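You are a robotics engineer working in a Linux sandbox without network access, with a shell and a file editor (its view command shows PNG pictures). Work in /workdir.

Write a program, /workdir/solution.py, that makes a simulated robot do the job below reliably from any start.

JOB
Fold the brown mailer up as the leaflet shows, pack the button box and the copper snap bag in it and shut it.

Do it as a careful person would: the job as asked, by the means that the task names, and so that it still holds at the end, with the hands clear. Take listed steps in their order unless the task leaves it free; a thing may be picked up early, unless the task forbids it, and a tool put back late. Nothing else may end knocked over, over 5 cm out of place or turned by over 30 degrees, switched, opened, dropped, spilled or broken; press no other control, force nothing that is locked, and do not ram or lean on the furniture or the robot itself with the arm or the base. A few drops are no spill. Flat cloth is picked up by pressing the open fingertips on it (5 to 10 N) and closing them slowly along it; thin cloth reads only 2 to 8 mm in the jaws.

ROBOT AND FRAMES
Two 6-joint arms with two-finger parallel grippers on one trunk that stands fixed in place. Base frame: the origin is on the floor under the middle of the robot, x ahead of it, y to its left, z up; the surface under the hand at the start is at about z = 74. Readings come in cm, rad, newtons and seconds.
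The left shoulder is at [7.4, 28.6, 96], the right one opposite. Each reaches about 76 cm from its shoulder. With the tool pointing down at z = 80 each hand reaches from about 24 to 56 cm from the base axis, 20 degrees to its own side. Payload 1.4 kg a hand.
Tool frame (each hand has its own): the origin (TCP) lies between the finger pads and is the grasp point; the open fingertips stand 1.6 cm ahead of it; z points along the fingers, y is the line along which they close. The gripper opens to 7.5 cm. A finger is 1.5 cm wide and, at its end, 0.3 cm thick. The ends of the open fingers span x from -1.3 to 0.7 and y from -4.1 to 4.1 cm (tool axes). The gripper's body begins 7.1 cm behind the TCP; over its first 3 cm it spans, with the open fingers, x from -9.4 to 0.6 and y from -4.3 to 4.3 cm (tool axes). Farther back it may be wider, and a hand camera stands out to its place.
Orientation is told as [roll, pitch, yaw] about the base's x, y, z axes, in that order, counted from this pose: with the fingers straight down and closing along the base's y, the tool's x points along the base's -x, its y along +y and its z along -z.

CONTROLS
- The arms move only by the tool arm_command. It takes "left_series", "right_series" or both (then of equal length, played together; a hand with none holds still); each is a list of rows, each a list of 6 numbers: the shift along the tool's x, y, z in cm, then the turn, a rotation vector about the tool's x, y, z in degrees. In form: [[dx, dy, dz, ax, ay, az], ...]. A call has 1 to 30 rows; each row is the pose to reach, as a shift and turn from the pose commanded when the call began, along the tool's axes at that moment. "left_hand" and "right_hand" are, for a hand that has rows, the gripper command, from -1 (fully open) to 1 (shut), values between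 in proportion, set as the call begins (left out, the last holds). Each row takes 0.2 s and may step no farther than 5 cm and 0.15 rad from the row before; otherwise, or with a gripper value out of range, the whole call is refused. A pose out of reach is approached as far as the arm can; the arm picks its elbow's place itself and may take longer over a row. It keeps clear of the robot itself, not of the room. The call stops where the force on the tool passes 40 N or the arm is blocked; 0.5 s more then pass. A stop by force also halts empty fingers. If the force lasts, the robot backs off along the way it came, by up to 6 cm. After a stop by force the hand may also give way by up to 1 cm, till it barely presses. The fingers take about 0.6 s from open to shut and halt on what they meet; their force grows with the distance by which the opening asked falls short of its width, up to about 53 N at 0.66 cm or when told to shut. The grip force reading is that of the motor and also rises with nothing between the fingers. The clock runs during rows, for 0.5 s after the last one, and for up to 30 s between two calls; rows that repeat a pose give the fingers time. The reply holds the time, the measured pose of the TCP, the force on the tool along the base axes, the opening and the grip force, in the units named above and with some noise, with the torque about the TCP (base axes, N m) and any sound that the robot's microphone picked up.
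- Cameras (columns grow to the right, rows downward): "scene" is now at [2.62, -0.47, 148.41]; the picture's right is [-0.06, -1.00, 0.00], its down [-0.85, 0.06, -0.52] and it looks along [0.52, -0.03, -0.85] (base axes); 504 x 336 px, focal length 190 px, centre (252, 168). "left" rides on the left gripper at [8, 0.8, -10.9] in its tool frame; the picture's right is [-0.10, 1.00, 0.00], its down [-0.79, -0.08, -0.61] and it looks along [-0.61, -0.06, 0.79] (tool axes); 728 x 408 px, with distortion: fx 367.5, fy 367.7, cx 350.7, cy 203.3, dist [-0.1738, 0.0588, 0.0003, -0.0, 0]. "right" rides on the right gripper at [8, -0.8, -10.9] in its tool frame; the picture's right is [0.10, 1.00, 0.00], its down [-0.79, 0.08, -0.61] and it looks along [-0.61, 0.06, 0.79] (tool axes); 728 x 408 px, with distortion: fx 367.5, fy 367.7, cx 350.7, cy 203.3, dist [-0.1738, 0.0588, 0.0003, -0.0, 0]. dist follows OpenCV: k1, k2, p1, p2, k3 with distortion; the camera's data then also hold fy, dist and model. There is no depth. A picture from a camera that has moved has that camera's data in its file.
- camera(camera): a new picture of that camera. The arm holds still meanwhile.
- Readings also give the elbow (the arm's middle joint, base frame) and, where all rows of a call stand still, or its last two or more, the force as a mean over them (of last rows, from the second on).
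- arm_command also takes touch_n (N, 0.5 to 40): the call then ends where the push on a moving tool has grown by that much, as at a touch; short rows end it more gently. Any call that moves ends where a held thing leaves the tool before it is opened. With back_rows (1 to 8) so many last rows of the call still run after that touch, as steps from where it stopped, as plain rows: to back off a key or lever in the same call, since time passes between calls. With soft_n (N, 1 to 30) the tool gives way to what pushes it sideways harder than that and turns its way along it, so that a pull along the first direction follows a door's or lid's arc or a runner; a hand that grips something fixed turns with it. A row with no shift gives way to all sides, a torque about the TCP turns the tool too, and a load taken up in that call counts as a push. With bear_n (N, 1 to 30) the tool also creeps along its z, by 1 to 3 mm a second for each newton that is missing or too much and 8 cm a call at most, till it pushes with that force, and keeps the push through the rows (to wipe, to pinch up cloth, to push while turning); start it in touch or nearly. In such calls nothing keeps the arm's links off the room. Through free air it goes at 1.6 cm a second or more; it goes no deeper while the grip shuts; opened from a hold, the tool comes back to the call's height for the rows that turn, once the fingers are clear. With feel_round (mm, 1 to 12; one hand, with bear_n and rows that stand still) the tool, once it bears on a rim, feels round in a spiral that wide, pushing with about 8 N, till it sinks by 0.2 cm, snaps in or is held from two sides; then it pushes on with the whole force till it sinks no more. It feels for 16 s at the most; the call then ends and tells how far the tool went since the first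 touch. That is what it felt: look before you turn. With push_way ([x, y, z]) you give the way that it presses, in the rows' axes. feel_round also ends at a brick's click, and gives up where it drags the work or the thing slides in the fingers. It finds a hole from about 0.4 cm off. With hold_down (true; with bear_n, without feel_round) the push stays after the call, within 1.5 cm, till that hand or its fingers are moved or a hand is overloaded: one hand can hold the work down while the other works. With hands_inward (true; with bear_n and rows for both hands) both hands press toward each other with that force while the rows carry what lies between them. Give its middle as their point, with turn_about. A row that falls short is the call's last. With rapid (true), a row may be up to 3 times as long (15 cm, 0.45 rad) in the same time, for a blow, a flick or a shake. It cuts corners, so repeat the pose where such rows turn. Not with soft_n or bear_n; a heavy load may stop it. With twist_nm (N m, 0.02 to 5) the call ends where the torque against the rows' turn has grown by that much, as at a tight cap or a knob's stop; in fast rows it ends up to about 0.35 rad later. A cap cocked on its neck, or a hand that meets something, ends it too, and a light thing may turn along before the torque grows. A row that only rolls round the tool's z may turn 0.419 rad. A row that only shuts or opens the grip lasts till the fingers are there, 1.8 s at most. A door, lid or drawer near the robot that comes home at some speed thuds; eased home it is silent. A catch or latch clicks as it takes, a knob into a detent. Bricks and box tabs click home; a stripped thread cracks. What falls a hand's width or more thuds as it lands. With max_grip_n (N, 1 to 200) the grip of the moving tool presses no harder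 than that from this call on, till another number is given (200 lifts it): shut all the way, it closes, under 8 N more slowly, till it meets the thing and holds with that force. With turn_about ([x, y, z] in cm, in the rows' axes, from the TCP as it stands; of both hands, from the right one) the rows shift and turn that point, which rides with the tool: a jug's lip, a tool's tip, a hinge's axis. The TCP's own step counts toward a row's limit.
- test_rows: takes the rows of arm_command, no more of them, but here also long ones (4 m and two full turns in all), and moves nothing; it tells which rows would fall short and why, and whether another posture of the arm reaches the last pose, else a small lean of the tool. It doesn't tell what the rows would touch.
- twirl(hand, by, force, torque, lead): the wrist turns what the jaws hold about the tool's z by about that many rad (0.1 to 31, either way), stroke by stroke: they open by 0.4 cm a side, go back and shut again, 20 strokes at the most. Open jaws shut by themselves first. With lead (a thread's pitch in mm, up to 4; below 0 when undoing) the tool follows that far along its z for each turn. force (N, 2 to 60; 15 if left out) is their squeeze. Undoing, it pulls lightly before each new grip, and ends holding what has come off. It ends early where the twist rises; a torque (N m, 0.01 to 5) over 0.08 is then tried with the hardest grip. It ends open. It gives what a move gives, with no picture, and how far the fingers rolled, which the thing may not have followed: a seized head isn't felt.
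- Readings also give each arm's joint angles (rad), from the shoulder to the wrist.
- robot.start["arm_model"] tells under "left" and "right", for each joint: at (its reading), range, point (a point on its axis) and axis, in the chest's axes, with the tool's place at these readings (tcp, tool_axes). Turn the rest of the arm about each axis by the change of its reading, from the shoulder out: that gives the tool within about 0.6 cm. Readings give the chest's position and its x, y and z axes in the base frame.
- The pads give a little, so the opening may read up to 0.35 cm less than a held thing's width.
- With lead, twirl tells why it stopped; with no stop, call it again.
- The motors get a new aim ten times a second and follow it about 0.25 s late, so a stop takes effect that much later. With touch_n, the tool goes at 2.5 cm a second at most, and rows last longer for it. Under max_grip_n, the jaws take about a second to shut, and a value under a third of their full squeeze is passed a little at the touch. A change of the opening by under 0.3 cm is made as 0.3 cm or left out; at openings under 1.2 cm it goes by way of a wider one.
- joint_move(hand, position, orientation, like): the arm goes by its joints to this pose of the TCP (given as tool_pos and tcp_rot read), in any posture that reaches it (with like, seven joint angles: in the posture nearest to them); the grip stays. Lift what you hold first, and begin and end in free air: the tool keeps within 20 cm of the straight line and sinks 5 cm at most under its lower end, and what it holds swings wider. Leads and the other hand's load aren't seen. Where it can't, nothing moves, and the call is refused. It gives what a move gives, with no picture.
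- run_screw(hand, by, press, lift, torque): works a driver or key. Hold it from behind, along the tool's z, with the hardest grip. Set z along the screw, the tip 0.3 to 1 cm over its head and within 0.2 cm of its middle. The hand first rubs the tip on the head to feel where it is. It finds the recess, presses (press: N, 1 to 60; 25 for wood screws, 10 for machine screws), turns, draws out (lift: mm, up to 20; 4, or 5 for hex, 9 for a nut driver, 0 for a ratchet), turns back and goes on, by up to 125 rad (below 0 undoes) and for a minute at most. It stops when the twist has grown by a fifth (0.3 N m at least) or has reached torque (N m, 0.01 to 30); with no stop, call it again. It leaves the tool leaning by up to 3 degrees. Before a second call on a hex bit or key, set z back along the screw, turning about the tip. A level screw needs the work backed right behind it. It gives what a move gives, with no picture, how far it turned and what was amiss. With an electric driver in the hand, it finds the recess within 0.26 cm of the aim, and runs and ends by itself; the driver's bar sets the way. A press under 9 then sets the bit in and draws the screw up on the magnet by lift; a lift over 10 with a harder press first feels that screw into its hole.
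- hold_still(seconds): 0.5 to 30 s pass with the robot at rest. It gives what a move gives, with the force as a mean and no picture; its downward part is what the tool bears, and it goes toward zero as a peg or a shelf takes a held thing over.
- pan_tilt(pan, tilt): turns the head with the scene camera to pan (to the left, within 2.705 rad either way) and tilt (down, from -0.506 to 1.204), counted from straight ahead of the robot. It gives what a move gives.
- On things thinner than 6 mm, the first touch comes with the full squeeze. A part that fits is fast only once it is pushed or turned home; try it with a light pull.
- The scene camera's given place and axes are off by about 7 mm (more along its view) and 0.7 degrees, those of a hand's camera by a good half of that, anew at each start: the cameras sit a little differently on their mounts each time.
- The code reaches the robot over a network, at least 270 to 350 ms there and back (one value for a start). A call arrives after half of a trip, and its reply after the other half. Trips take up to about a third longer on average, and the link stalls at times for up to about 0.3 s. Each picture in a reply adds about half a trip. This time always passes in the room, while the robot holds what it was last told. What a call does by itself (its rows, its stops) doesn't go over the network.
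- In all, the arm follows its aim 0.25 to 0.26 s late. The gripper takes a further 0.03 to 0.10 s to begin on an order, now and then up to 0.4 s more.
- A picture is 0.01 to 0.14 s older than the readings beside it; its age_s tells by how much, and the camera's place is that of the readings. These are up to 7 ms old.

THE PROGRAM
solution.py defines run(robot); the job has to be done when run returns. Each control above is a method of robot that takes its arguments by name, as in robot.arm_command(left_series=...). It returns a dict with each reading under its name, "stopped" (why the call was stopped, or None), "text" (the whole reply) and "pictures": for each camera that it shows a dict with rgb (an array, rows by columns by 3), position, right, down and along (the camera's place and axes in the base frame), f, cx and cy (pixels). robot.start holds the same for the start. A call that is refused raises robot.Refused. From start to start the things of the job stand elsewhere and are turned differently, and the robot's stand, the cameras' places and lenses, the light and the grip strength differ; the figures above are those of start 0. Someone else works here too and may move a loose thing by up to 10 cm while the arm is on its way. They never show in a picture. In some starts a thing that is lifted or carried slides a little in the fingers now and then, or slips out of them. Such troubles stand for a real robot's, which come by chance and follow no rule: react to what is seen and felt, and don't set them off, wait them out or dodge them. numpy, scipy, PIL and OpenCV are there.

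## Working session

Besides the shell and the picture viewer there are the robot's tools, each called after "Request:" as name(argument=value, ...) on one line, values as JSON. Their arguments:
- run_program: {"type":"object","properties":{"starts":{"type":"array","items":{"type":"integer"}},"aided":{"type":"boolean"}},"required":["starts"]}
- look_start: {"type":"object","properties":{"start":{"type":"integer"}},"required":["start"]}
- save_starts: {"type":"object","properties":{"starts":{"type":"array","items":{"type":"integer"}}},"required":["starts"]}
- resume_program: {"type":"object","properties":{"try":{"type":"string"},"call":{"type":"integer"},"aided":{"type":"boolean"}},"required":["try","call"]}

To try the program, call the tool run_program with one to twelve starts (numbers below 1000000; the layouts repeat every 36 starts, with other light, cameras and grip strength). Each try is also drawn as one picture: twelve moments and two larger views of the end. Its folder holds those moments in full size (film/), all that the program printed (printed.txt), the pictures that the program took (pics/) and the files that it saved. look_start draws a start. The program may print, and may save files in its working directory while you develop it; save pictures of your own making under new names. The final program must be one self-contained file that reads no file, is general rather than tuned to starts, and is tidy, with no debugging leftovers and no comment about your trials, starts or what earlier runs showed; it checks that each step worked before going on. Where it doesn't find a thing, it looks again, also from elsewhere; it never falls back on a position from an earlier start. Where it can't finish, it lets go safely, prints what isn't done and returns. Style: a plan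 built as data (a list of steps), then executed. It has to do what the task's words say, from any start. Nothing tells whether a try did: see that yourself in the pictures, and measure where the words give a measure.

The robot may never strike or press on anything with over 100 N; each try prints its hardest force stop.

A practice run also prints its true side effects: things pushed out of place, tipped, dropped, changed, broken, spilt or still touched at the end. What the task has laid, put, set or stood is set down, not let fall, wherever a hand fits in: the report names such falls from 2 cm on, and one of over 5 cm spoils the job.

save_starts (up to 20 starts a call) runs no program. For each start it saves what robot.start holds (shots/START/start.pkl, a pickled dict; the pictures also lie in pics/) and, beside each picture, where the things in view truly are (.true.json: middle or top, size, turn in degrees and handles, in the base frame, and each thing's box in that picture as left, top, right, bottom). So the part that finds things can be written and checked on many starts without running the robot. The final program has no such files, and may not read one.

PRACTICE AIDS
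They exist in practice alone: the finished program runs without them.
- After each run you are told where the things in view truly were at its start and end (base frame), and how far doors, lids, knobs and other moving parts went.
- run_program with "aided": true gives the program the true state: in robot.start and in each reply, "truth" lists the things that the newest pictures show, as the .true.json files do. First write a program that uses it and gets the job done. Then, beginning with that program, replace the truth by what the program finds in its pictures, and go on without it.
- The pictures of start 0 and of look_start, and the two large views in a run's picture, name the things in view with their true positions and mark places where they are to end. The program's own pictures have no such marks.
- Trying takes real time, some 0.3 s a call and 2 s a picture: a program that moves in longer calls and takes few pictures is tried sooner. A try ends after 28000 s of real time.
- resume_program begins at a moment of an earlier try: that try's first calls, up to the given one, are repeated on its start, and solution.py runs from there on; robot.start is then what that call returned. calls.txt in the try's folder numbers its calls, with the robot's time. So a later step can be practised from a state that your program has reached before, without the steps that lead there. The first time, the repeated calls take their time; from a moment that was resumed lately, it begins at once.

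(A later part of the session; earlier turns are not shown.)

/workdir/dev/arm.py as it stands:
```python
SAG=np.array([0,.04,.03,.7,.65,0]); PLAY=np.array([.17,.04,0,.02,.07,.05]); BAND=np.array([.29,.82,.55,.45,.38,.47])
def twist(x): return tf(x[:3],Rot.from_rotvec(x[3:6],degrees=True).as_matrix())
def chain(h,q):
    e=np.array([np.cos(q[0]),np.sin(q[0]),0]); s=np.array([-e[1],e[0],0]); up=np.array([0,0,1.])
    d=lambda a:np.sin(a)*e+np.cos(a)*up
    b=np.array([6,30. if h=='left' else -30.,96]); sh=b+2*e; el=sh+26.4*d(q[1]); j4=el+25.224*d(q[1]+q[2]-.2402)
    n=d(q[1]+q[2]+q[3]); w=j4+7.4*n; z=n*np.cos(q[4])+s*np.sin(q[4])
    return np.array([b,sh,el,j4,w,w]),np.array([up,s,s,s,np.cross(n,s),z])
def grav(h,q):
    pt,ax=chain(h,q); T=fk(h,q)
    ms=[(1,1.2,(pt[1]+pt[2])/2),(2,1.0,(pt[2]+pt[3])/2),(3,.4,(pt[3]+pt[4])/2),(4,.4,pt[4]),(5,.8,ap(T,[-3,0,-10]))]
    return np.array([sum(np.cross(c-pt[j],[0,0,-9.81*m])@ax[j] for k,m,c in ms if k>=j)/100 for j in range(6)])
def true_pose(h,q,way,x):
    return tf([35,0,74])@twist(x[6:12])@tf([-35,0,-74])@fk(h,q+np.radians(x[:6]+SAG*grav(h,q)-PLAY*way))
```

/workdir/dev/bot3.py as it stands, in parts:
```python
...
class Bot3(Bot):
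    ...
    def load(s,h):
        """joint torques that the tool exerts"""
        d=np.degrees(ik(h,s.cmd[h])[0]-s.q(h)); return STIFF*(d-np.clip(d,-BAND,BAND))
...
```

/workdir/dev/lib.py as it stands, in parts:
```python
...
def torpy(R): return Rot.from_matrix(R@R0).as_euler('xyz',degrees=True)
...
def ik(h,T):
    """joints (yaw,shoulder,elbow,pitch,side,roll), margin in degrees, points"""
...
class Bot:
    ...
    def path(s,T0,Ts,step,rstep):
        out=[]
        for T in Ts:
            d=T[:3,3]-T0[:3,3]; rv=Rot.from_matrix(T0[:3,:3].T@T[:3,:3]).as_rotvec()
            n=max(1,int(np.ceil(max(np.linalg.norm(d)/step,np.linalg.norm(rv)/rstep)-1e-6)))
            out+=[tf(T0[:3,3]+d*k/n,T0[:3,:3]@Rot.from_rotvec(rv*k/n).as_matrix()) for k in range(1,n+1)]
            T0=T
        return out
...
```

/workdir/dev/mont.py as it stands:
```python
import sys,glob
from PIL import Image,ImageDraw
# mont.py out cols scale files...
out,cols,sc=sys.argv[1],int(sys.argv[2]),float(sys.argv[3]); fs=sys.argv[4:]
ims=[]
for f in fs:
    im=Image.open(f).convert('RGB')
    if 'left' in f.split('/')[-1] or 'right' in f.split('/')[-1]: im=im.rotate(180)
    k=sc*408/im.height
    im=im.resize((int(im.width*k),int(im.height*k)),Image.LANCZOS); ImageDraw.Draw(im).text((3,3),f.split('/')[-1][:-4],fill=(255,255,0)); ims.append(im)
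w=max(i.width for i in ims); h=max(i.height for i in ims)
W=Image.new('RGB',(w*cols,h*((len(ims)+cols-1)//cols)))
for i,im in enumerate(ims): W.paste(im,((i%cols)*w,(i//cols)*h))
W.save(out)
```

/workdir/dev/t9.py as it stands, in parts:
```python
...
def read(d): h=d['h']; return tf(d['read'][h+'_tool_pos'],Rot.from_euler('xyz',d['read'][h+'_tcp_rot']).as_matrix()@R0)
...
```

View /workdir/runs/032_start21/film.png

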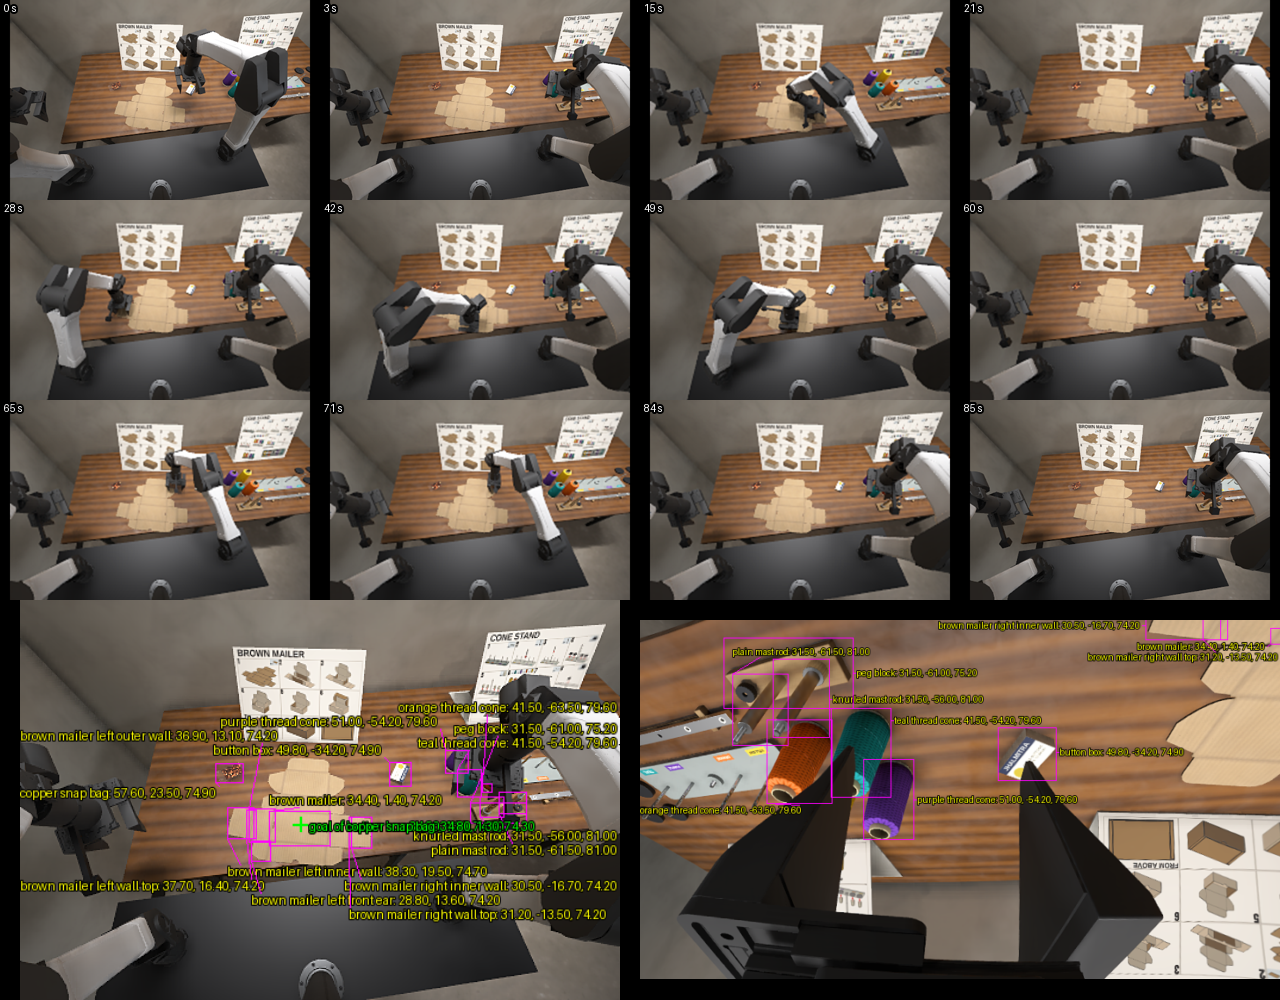

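```bash
cd /workdir; cat > dev/t11.py <<'E'
exec(''.join(open('dev/'+f).read() for f in ('lib.py','model.py','arm.py')))
for run,n in (('032_start21',8),('029_start21',12),('031_start21',-2)):
    f=open(f'runs/{run}/rec.pk','rb') if os.path.exists(f'runs/{run}/rec.pk') else None
    if f is None: continue
    R=[]
    while 1:
        try: R.append(pickle.load(f))
        except EOFError: break
    for tag,h,C,T,F,Tq,st in (R[2:n] if n>0 else R[n:]):
        print(run,h,C[:3,3],torpy(C[:3,:3]),'| meas',T[:3,3],torpy(T[:3,:3]),np.degrees(ik(h,C)[0]).round(0),ik(h,C)[2][1:].round(0).tolist())
E
python dev/t11.py; grep '^#[5-8] ' runs/029_start21/log.txt | cut -c1-130; grep -n '' runs/032_start21/calls.txt | sed -n 3,6p | cut -c1-400
```

```text
032_start21 right [ 27.62 -15.38  77.59] [  3.64   0.22 -12.32] | meas [ 28.08 -15.43  77.95] [  3.67  -0.52 -12.61] [ 26.  22. 131.  25.   3.  39.] [[17.0, -25.0, 121.0], [32.0, -17.0, 102.0], [32.0, -17.0, 94.0]]
032_start21 right [ 24.91 -19.8   72.55] [ -8.46   0.86 -10.63] | meas [ 27.91 -15.69  75.6 ] [  2.98  -0.52 -12.49] [ 26.  31. 135.  20.  -6.  37.] [[20.0, -23.0, 119.0], [31.0, -18.0, 96.0], [30.0, -18.0, 89.0]]
032_start21 right [ 25.04 -19.43  72.51] [ -8.19   0.8  -10.65] | meas [ 27.94 -15.55  75.6 ] [  3.21  -0.52 -12.2 ] [ 27.  31. 134.  20.  -6.  37.] [[20.0, -23.0, 119.0], [31.0, -18.0, 96.0], [30.0, -18.0, 89.0]]
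032_start21 right [ 27.09 -17.03  73.31] [-13.32  -0.72 -12.31] | meas [ 27.93 -15.54  75.59] [  3.21  -0.4  -12.2 ] [ 31.  35. 124.  30. -10.  44.] [[21.0, -21.0, 118.0], [33.0, -14.0, 97.0], [32.0, -14.0, 90.0]]
032_start21 right [ 30.77 -10.81  71.18] [-26.22  -5.41 -16.12] | meas [ 27.91 -15.55  75.58] [  3.09  -0.29 -12.2 ] [ 41.  55.  93.  51. -18.  61.] [[24.0, -15.0, 111.0], [38.0, -3.0, 93.0], [36.0, -5.0, 86.0]]
032_start21 right [ 28.22 -13.79  77.63] [-35.39   1.47 -12.77] | meas [ 27.63 -14.65  77.8 ] [-39.19   1.09 -11.86] [ 40.  49.  93.  68. -19.  58.] [[23.0, -16.0, 113.0], [38.0, -3.0, 97.0], [35.0, -5.0, 91.0]]
031_start21 left [31.55  8.   82.03] [-49.99  -2.69  77.46] | meas [31.75  7.9  82.29] [-49.68  -1.95  77.69] [ -48.   11.  163.  -37.   28. -113.] [[11.0, 25.0, 122.0], [17.0, 18.0, 98.0], [20.0, 15.0, 93.0]]
031_start21 left [26.47  8.91 79.09] [-43.89  -2.47  73.62] | meas [27.94  8.57 79.93] [-45.61  -2.29  74.71] [ -53.   12.  169.  -38.   26. -117.] [[11.0, 24.0, 122.0], [14.0, 19.0, 97.0], [17.0, 16.0, 91.0]]
#5 t11.3  r pos[ 31.22 -17.89  75.72] err[ 0.82 -0.22 -0.18] rerr[-0.5  -1.11 -0.16] F[ 3.9  0.  -2. ] gap0.0 
#6 t13.2  r pos[ 25.74 -16.59  75.73] err[ 2.17 -0.87 -0.13] rerr[-0.91 -1.3  -0.21] F[ 3.3  0.3 -1.8] gap0.0  right hand out of r
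#7 t15.1  r pos[ 17.37 -11.97  76.11] err[-0.34 -0.67  0.16] rerr[-0.54  1.21  0.28] F[ 1.8  0.4 -2.4] gap0.0  right hand out of r
#8 t16.5  r pos[ 17.15 -10.46  75.95] err[ 3.61 -5.13  0.24] rerr[ 1.64 -0.79 -0.24] F[-1.2 -3.1  2.3] gap0.0  right hand out of r
3:3 6.7 s arm_command
4:4 9.2 s arm_command
5:5 10.4 s arm_command
6:6 11.7 s arm_command
```

```bash
cd /workdir; ls; ls dev; ls runs | tail -5; wc -l dev/*.py
```

```text
dev
kin.py
lay.py
pics
runs
shots
solution.py
start0
v
arm.py
bot2.py
bot3.py
cal.pkl
cam.py
e1.py
e10.py
e2.py
e3.py
e4.py
e5.py
e6.py
e7.py
e8.py
e9.py
fit.py
lay2.py
lib.py
mk.sh
model.py
mont.py
pnp.pkl
show.sh
t1.py
t10.py
t11.py
t2.py
t3.py
t4.py
t5.py
t6.py
t7.py
t8.py
t9.py
zoom.py
029_start21
030_start31
031_start21
032_start21
033_start21
   14 dev/arm.py
   75 dev/bot2.py
   89 dev/bot3.py
   12 dev/cam.py
    8 dev/e1.py
   14 dev/e10.py
   17 dev/e2.py
   20 dev/e3.py
   25 dev/e4.py
   19 dev/e5.py
   18 dev/e6.py
   10 dev/e7.py
   13 dev/e8.py
    7 dev/e9.py
   89 dev/fit.py
   11 dev/lay2.py
  106 dev/lib.py
   33 dev/model.py
   14 dev/mont.py
   17 dev/t1.py
   12 dev/t10.py
   10 dev/t11.py
   12 dev/t2.py
   41 dev/t3.py
   16 dev/t4.py
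   17 dev/t5.py
   38 dev/t6.py
   16 dev/t7.py
   14 dev/t8.py
   16 dev/t9.py
    9 dev/zoom.py
  812 total
```

```bash
cd /workdir/dev; cat lib.py model.py arm.py
```

```text
import os, pickle, time
import numpy as np, cv2
from scipy.spatial.transform import Rotation as Rot, Slerp
np.set_printoptions(precision=2, suppress=True, linewidth=200)
R0=np.diag([-1.,1,-1])
HANDS=('left','right')
def rpy(r,p,y): return Rot.from_euler('xyz',[r,p,y],degrees=True).as_matrix()@R0
def torpy(R): return Rot.from_matrix(R@R0).as_euler('xyz',degrees=True)
def rotv(ax,deg):
    ax=np.array(ax,float); return Rot.from_rotvec(ax/np.linalg.norm(ax)*np.radians(deg)).as_matrix()
def unit(v): v=np.array(v,float); return v/np.linalg.norm(v)
def tf(p,R=np.eye(3)):
    T=np.eye(4); T[:3,:3]=R; T[:3,3]=p; return T
def inv(T): return tf(-T[:3,:3].T@T[:3,3],T[:3,:3].T)
def ap(T,P): return np.asarray(P,float)@T[:3,:3].T+T[:3,3]
def frame(z,x):
    z=unit(z); x=np.array(x,float); x=unit(x-z*(x@z)); return np.column_stack([x,np.cross(z,x),z])
LIM=np.array([[-2.583,2.583],[-1.536,2.059],[.25,3.054],[-1.536,1.536],[-1.536,1.536],[-2.059,2.059]])
def ik(h,T):
    """joints (yaw,shoulder,elbow,pitch,side,roll), margin in degrees, points"""
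    R=T[:3,:3]; base=np.array([6,30. if h=='left' else -30.,96])
    w=T[:3,3]-4.4*R[:,0]-16.63*R[:,2]; d=w-base
    q1=np.arctan2(d[1],d[0]); e=np.array([np.cos(q1),np.sin(q1),0]); s=np.array([-e[1],e[0],0]); z=R[:,2]
    q5=np.arcsin(np.clip(z@s,-1,1)); n=unit(z-s*(z@s)); a=np.arctan2(n@e,n[2])%(2*np.pi)
    j4=w-7.4*n; r=(j4-base)@e-2; hh=j4[2]-96; L=np.hypot(r,hh)
    c=(L*L-26.4**2-25.224**2)/(2*26.4*25.224)
    b=np.arccos(np.clip(c,-1,1)); q2=np.arctan2(r,hh)-np.arctan2(25.224*np.sin(b),26.4+25.224*np.cos(b))
    q3=b+.2402; q4=a-q2-q3
    x0=np.cross(s,n)
    q6=np.arctan2(np.cross(x0,R[:,0])@z,x0@R[:,0])
    q=np.array([q1,q2,q3,q4,q5,q6])
    m=np.degrees(np.minimum(q-LIM[:,0],LIM[:,1]-q)); 
    if c>1: m[2]=-(L-51.6)*5-1
    sh=base+2*e; el=sh+26.4*(np.sin(q2)*e+np.cos(q2)*np.array([0,0,1.]))
    return q,m,np.array([sh,el,j4,w])
class Bot:
    def __init__(s,robot):
        s.r=robot; s.last=robot.start; s.keys=set(robot.start); s.n=0; s.f=open('log.txt','a'); s.rec=[]
        s.cmd={h:s.meas(h) for h in HANDS}; s.truth={}; s.note(robot.start)
    def log(s,*a): print(*a,file=s.f,flush=True)
    def note(s,r):
        if 'left_tool_pos' in r: s.last=r
        for t in r.get('truth') or []:
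            if isinstance(t,dict) and 'name' in t: s.truth[t['name']]=t
    def call(s,name,**kw):
        r=getattr(s.r,name)(**kw); s.n+=1; s.note(r); return r
    def meas(s,h): return tf(s.last[h+'_tool_pos'],Rot.from_euler('xyz',s.last[h+'_tcp_rot']).as_matrix()@R0)
    def force(s,h): return np.array(s.last[h+'_wrist_force'])
    def pic(s,c,tag=''):
        r=s.call('camera',camera=c); p=r['pictures'][c]
        d={k:v for k,v in r.items() if k not in('pictures',)}; d['pic']=p; d['cam']=c; d['cmd']=dict(s.cmd); d['read']={k:v for k,v in s.last.items() if k not in ('pictures','truth')}
        pickle.dump(d,open(f'p{s.n:03d}_{c}{tag}.pkl','wb'))
        return p
    def path(s,T0,Ts,step,rstep):
        out=[]
        for T in Ts:
            d=T[:3,3]-T0[:3,3]; rv=Rot.from_matrix(T0[:3,:3].T@T[:3,:3]).as_rotvec()
            n=max(1,int(np.ceil(max(np.linalg.norm(d)/step,np.linalg.norm(rv)/rstep)-1e-6)))
            out+=[tf(T0[:3,3]+d*k/n,T0[:3,:3]@Rot.from_rotvec(rv*k/n).as_matrix()) for k in range(1,n+1)]
            T0=T
        return out
    def move(s,left=None,right=None,gl=None,gr=None,step=3.,rstep=.12,tag='',**kw):
        P={h:s.path(s.cmd[h],[v] if np.ndim(v)==2 else v,step,rstep) for h,v in (('left',left),('right',right)) if v is not None}
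        G={'left':gl,'right':gr}
        for h in HANDS:
            if G[h] is not None and h not in P: P[h]=[s.cmd[h]]
        n=max(map(len,P.values())); C0=dict(s.cmd)
        for h in P: P[h]+=[P[h][-1]]*(n-len(P[h]))
        for i in range(0,n,30):
            a=dict(kw)
            for h in P:
                Ti=inv(s.cmd[h]); rows=[]
                for T in P[h][i:i+30]:
                    D=Ti@T; rows.append([float(v) for v in (*D[:3,3],*Rot.from_matrix(D[:3,:3]).as_rotvec(degrees=True))])
                a[h+'_series']=rows
                if G[h] is not None: a[h+'_hand']=G[h]
            r=s.call('arm_command',**a); bad=r['stopped'] is not None
            extra=[f'{k}: {v}' for k,v in r.items() if k not in ('stopped','text','t','pictures','chest position','chest axes','head pan, tilt') and k not in('truth',) and 'allow a turn' not in k and 'mean' not in k and not k.startswith(('left_','right_'))]
            bad|=any('reach' in e for e in extra)
            for h in P:
                s.cmd[h]=P[h][min(i+29,n-1)]; M=s.meas(h)
                with open('rec.pk','ab') as f: pickle.dump((tag,h,s.cmd[h],M,r[h+'_wrist_force'],r[h+'_wrist_torque'],r['stopped']),f)
                s.log(f"#{s.n} t{r['t']} {tag} {h[0]} pos{M[:3,3]} err{M[:3,3]-s.cmd[h][:3,3]} rerr{Rot.from_matrix(M[:3,:3]@s.cmd[h][:3,:3].T).as_rotvec(degrees=True)} F{s.force(h)} gap{r[h+'_finger_gap']}",(r['stopped'] or '')[:80],*[e[:150] for e in extra if not e.startswith('stop')])
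                if "row's line" in (r['stopped'] or ''):
                    k=i+int(r['stopped'].split('row ')[1].split()[0])-1; A=P[h][k-1] if k else C0[h]; B=P[h][k]; d=B[:3,3]-A[:3,3]
                    s.cmd[h]=B.copy()
                    if d@d>1e-8: s.cmd[h][:3,3]=A[:3,3]+d*((M[:3,3]-A[:3,3])@d)/(d@d)
                elif bad or 'bear_n' in kw or 'soft_n' in kw: s.cmd[h]=M
            if bad: return False
        return True
    def go(s,h,T,g=None,**kw): return s.move(**{h:T,'g'+h[0]:g},**kw)
    def jm(s,h,T):
        r=s.call('joint_move',hand=h,position=[float(v) for v in T[:3,3]],orientation=[float(v) for v in np.radians(torpy(T[:3,:3]))]); s.cmd[h]=T
        M=s.meas(h); s.log(f"#{s.n} jm {h} err{M[:3,3]-T[:3,3]} rerr{Rot.from_matrix(M[:3,:3]@T[:3,:3].T).as_rotvec(degrees=True)}",r['stopped'])
    def angles(s):
        return ' '.join(f"{''.join(w[0] for w in k.split()[2:])}={t['now']:.0f}" for k,t in sorted(s.truth.items()) if 'now' in t and 'mailer' in k and abs(t['now'])>=.5)
def fk(h,q):
    e=np.array([np.cos(q[0]),np.sin(q[0]),0]); s=np.array([-e[1],e[0],0]); up=np.array([0,0,1.])
    d=lambda a:np.sin(a)*e+np.cos(a)*up
    sh=np.array([6,30. if h=='left' else -30.,96])+2*e; el=sh+26.4*d(q[1]); j4=el+25.224*d(q[1]+q[2]-.2402)
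    n=d(q[1]+q[2]+q[3]); w=j4+7.4*n; z=n*np.cos(q[4])+s*np.sin(q[4]); x0=np.cross(s,n); x=x0*np.cos(q[5])+np.cross(z,x0)*np.sin(q[5])
    return tf(w+4.4*x+16.63*z,np.column_stack([x,np.cross(z,x),z]))
def jpath(h,A,B,low=None):
    qa,qb=ik(h,A)[0],ik(h,B)[0]; n=max(2,int(np.abs(qb-qa).max()/.07)+1); out=[fk(h,qa+(qb-qa)*k/n) for k in range(1,n)]+[B]
    return out
PARK={'left':tf([27,38,97],rpy(0,-20,20)),'right':tf([27,-38,97],rpy(0,-20,-20))}
CARD=0.3
def arc(cu,cv,r,a0,a1,n=4):
    return [(cu+r*np.cos(a),cv+r*np.sin(a)) for a in np.radians(np.linspace(a0,a1,n+1))]
def make_panels():
    P={'base':(None,(0,0),(0,1),[(-8.83,-5.17),(8.83,-5.17),(8.83,5.17),(-8.83,5.17)])}
    P['front']=('base',(0,-5.17),(0,-1),[(-8.5,-5.17),(-8.5,-11.21),*arc(0,-11.21,1.12,180,0),(8.5,-11.21),(8.5,-5.17)])
    P['back']=('base',(0,5.17),(0,1),[(-8.5,5.17),(8.5,5.17),(8.5,11.3),(-8.5,11.3)])
    P['lid']=('back',(0,11.27),(0,1),[(-7.73,11.27),(7.73,11.27),(7.73,21.2),(-7.73,21.2)])
    P['tuck']=('lid',(0,21.2),(0,1),[(7.29,21.2),*arc(5.09,24.55,2.2,0,90),*arc(-5.09,24.55,2.2,90,180),(-7.29,21.2)])
    for n,s in (('R',1),('L',-1)):
        def add(name,parent,u,pts):
            pts=[(s*a,b) for a,b in pts]
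            P[name+n]=(parent+n if parent+n in P else parent,(s*u,0),(s,0),pts[::s])
        add('outer','base',8.83,[(8.83,-5.33),(14.93,-5.33),(14.93,5.33),(8.83,5.33)])
        add('top','outer',14.93,[(14.93,-5.33),(15.6,-5.33),(15.6,5.33),(14.93,5.33)])
        add('inner','top',15.6,[(15.6,-4.94),(21.59,-4.65),(21.59,4.65),(15.6,4.94)])
        add('bear','back',8.47,[(8.47,5.6),(12.9,5.6),(13.25,5.95),(13.25,9.6),(10.7,11.02),(8.47,11.19)])
        add('fear','front',8.47,[(8.47,-11.09),(10.7,-10.94),(13.23,-9.5),(13.23,-5.92),(12.9,-5.57),(8.47,-5.57)])
        add('wing','lid',7.73,[(7.73,11.6),(8.7,11.8),(9.6,12.15),(10.5,12.8),(11.3,13.6),(12.2,14.77),(12.95,16.0),(12.95,18.97),(7.73,20.83)])
    return P
PANELS=make_panels()
def frames(ang):
    F={}
    for n,(par,pt,out,_) in PANELS.items():
        if par is None: F[n]=tf([0,0,CARD/2]); continue
        R=rotv([out[1],-out[0],0],ang.get(n,0)); p=np.array([*pt,0.]); F[n]=F[par]@tf(p-R@p,R)
    return F
TN={'front':'front wall','back':'back wall','lid':'lid','tuck':'tuck flap'}
for n,s in (('R','right '),('L','left ')):
    for k,v in dict(outer='outer wall',top='wall top',inner='inner wall',bear='back ear',fear='front ear',wing='lid wing').items(): TN[k+n]=s+v
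def truth_state(tr):
    t=tr['brown mailer']; M=tf([*t['centre'][:2],74.],rotv([0,0,1],t['yaw']))
    return M,{k:tr['brown mailer '+v]['now'] for k,v in TN.items() if 'brown mailer '+v in tr}
SAG=np.array([0,.04,.03,.7,.65,0]); PLAY=np.array([.17,.04,0,.02,.07,.05]); BAND=np.array([.29,.82,.55,.45,.38,.47])
def twist(x): return tf(x[:3],Rot.from_rotvec(x[3:6],degrees=True).as_matrix())
def chain(h,q):
    e=np.array([np.cos(q[0]),np.sin(q[0]),0]); s=np.array([-e[1],e[0],0]); up=np.array([0,0,1.])
    d=lambda a:np.sin(a)*e+np.cos(a)*up
    b=np.array([6,30. if h=='left' else -30.,96]); sh=b+2*e; el=sh+26.4*d(q[1]); j4=el+25.224*d(q[1]+q[2]-.2402)
    n=d(q[1]+q[2]+q[3]); w=j4+7.4*n; z=n*np.cos(q[4])+s*np.sin(q[4])
    return np.array([b,sh,el,j4,w,w]),np.array([up,s,s,s,np.cross(n,s),z])
def grav(h,q):
    pt,ax=chain(h,q); T=fk(h,q)
    ms=[(1,1.2,(pt[1]+pt[2])/2),(2,1.0,(pt[2]+pt[3])/2),(3,.4,(pt[3]+pt[4])/2),(4,.4,pt[4]),(5,.8,ap(T,[-3,0,-10]))]
    return np.array([sum(np.cross(c-pt[j],[0,0,-9.81*m])@ax[j] for k,m,c in ms if k>=j)/100 for j in range(6)])
def true_pose(h,q,way,x):
    return tf([35,0,74])@twist(x[6:12])@tf([-35,0,-74])@fk(h,q+np.radians(x[:6]+SAG*grav(h,q)-PLAY*way))
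```

```bash
cd /workdir/dev; cat bot3.py e9.py; cat mk.sh show.sh
```

```text
STIFF=np.array([1.3,1.3,1.3,.19,.19,.18]); UP=np.array([0,0,1.])
sind=lambda a:np.sin(np.radians(a)); cosd=lambda a:np.cos(np.radians(a))
def yaw(M): return np.degrees(np.arctan2(M[1,0],M[0,0]))
def wrap(a): return (a+180)%360-180
def grip(gap): return float(np.clip(1-gap/3.75,-1,1))
class Aim:
    """tool pose T with the wrench W (N, N cm about the TCP) that the tool is to exert there"""
    def __init__(s,T,W=np.zeros(6)): s.T=T; s.W=W
    def __rmatmul__(s,M): return Aim(M@s.T,np.r_[M[:3,:3]@s.W[:3],M[:3,:3]@s.W[3:]])
    __array_ufunc__=None
def aim(p,z,x,y=0,F=(0,0,0),depth=1.6,low=False):
    R=frame(z,x); r=R@[0,y,depth]; p=np.array(p,float)+(UP*(.65*abs(R[2,0])+.17*abs(R[2,1])) if low else 0)
    return Aim(tf(p-r,R),np.r_[F,np.cross(r,F)])
def between(A,B,step,turn):
    d=B.T[:3,3]-A.T[:3,3]; rv=Rot.from_matrix(A.T[:3,:3].T@B.T[:3,:3]).as_rotvec()
    n=max(1,int(np.ceil(max((np.linalg.norm(d)+np.linalg.norm(B.W[:3]-A.W[:3])/4)/step,np.linalg.norm(rv)/turn)-1e-6)))
    return [Aim(tf(A.T[:3,3]+d*k,A.T[:3,:3]@Rot.from_rotvec(rv*k).as_matrix()),A.W*(1-k)+B.W*k) for k in np.arange(1,n+1)/n]
def jac(h,q):
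    pt,ax=chain(h,q); return np.c_[np.cross(ax,fk(h,q)[:3,3]-pt),ax]/100
class Bot3(Bot):
    def __init__(s,robot,n):
        super().__init__(robot); c=pickle.load(open('/workdir/dev/cal.pkl','rb')); s.cal={h:c[str(n),h] for h in HANDS}
        s.way={h:np.zeros(6) for h in HANDS}; s.trim={h:np.zeros(6) for h in HANDS}; s.M=np.eye(4)
        if robot.start['t']>0:
            for h in HANDS: s.jm(h,s.meas(h))
        s.goal={h:Aim(s.true(h)) for h in HANDS}
    def q(s,h): return ik(h,s.meas(h))[0]
    def load(s,h):
        """joint torques that the tool exerts"""
        d=np.degrees(ik(h,s.cmd[h])[0]-s.q(h)); return STIFF*(d-np.clip(d,-BAND,BAND))
    def push(s,h):
        q=s.q(h); pt,ax=chain(h,q); J=np.cross(ax,ap(s.meas(h),[0,0,1.6])-pt)/100; w=1/(STIFF*BAND)
        return s.M[:3,:3].T@np.linalg.lstsq(J*w[:,None],s.load(h)*w,rcond=None)[0]
    def true(s,h): return true_pose(h,s.q(h)-np.radians(SAG*s.load(h)),s.way[h],s.cal[h])
    def joints(s,h,A):
        T=A.T
        for _ in range(3): q=ik(h,T)[0]; T=T@inv(true_pose(h,q,np.zeros(6),s.cal[h]))@A.T
        q,m,_=ik(h,T); return q+np.radians((1/STIFF+SAG)*(jac(h,q)@A.W)),m
    def run(s,left=None,right=None,step=1.5,rstep=.1,tag='',world=False,**kw):
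        P={}
        for h,v in (('left',left),('right',right)):
            if v is None: continue
            A=s.goal[h]; way=s.way[h]; q0=s.joints(h,A)[0]; P[h]=[]; worst=np.full(6,99.)
            for B in (v if isinstance(v,list) else [v]):
                B=B if world else s.M@B
                for C in between(A,B,step,rstep):
                    q,m=s.joints(h,C); way=np.clip(way+np.degrees(q-q0)/.15,-1,1); q0=q; worst=np.minimum(worst,m)
                    P[h].append(fk(h,q+np.radians((BAND+PLAY)*way)))
                A=B
            if worst.min()<1: s.log('LIMIT',tag,h,worst)
            s.way[h]=way; s.goal[h]=A
        ok=s.move(**P,step=4.9,rstep=.149,tag=tag,**kw)
        if not ok:
            for h in P: s.goal[h]=Aim(s.true(h))
        return ok
    def do(s,h,T,g=None,**kw): return s.run(**{h:T,'g'+h[0]:g},**kw)
    def fly(s,left=None,right=None,gl=None,gr=None,world=False):
        P={h:[Aim(T) for T in jpath(h,s.goal[h].T,A.T if world else s.M@A.T)] for h,A in (('left',left),('right',right)) if A is not None}
        return s.run(**P,gl=gl,gr=gr,step=4.4,rstep=.135,tag='fly',world=True)
    def to(s,h,A,g=None): return s.fly(**{h:A,'g'+h[0]:g})
    def tip(s,h,side=0): return ap(inv(s.M)@s.true(h),[0,side*s.last[h+'_finger_gap']/2,1.6])
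    def sync(s): s.M=truth_state(s.truth)[0]
    def ang(s): return ' '.join(f'{k}={v:.0f}' for k,v in truth_state(s.truth)[1].items() if abs(v)>=1.5)
    def look(s,h,tag='',side=0):
        M=truth_state(s.truth)[0]; D=inv(s.M)@M
        s.log('>',tag,'|',s.ang(),'| tip',s.tip(h,side),'F',s.push(h).round(1),'gap',s.last[h+'_finger_gap'],'slid',D[:2,3].round(1),round(yaw(D),1))
    def park(s,*hs): s.fly(**{h:Aim(PARK[h]) for h in hs or HANDS},world=True)
def flap(d,x):
    """aim maker for a flap that points along d"""
    d=np.array(d,float); x=np.array(x,float); s=np.sign(np.cross(-UP,x)@-d)
    return lambda r,w,t,y=0,a=0,F=(0,0):aim(d*r+UP*w+x*a,-d*sind(t)-UP*cosd(t),x,s*y,d*F[0]+UP*F[1])
def pry(b,h,R,hinge,edge,a,t,f,top):
    L=edge-hinge
    b.to(h,R(edge+.9,2.5,t,-3.75,a),-1); b.do(h,[R(edge+.9,.1,t,-3.75,a),R(edge+.9,.1,t,-3.75,a,(0,-2.5))],step=.8); b.look(h,'down',-1)
    b.do(h,[R(edge-.2,.1,t,-3.75,a,(-1,-1.5)),R(edge,.1,t,-3.75,a,(-f,-1.5))],step=.5); b.look(h,f'pushed {t} {f}',-1)
    A=lambda k:R(hinge+L*cosd(k),.1+L*sind(k),t+k,-3.75,a,(-f*cosd(k)-.5*sind(k),.5*cosd(k)-f*sind(k)))
    b.do(h,[A(k) for k in np.linspace(0,top/3,3)[1:]],step=3); b.look(h,'1/3',-1)
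    b.do(h,[A(k) for k in np.linspace(top/3,top,5)[1:]],step=3); b.look(h,'top',-1)
    b.do(h,R(edge+1.5,L*sind(top)*.7,t+top,-3.75,a)); b.look(h,'free',-1); b.sync()
def pinch(b,h,d,x,edge,a=0,squeeze=8,press=22,top=36):
    R=flap(d,x); s=np.sign(np.cross(-UP,x)@-np.array(d,float)); r=edge-6.85
    def both(t,gap):
        A=R(r,.3,t,gap/2,a,(0,-press)); B=R(r+gap,0,t,-gap/2,a,(0,-3)); return Aim(A.T,A.W+B.W)
    b.to(h,R(r,2.5,2.3,3.75,a),-1); b.do(h,[R(r,.3,2.3,3.75,a),both(2.3,7.5)],step=1); b.look(h,'down',s); b.log('   outer',b.tip(h,-s))
    b.do(h,[both(2.3,6.9)]*4,1,max_grip_n=squeeze); b.look(h,'pinched',s); b.log('   outer',b.tip(h,-s),b.last[h+'_grasp_force'])
    for t0,t1 in ((2.3,-8),(-8,-top)):
        gap=b.last[h+'_finger_gap']
        b.do(h,[R(r,.3,t,gap/2,a,(0,-press)) for t in np.linspace(t0,t1,4)[1:]],rstep=.07); b.look(h,f't {t1}',s)
    b.do(h,[R(r,.3,t1,3.75,a)],-1,max_grip_n=200); b.do(h,[R(r,3,t1,3.75,a),R(r,7,-10,3.75,a)],step=2.5); b.look(h,'free',s); b.sync()
def run(robot):
    b=Bot3(robot,21)
    b.park(); b.pic('scene'); b.sync()
    pinch(b,'right',[1,0,0],[0,-1,0],21.59,2.8); b.park()
    pinch(b,'left',[-1,0,0],[0,-1,0],21.59,2.8,squeeze=6); 
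    pinch(b,'left',[0,-1,0],[-1,0,0],11.21,4.5,squeeze=10,press=25); b.park()
    pinch(b,'right',[1,0,0],[0,-1,0],12.95,-17.5,squeeze=8); b.park()
#!/bin/sh
cd /workdir/dev; cat "$@" > ../solution.py
#!/bin/sh
# show.sh [n pictures]
cd /workdir; R=$(ls -d runs/* | tail -1); grep -v '^#' $R/log.txt; grep -i 'stop\|reach' $R/log.txt | sed 's/pos\[.*gap[0-9.]*//' | cut -c1-220; cat $R/printed.txt | tail -8
python dev/mont.py v/a.png 2 1 $(ls $R/pics/*.png | tail -${1:-2})
```

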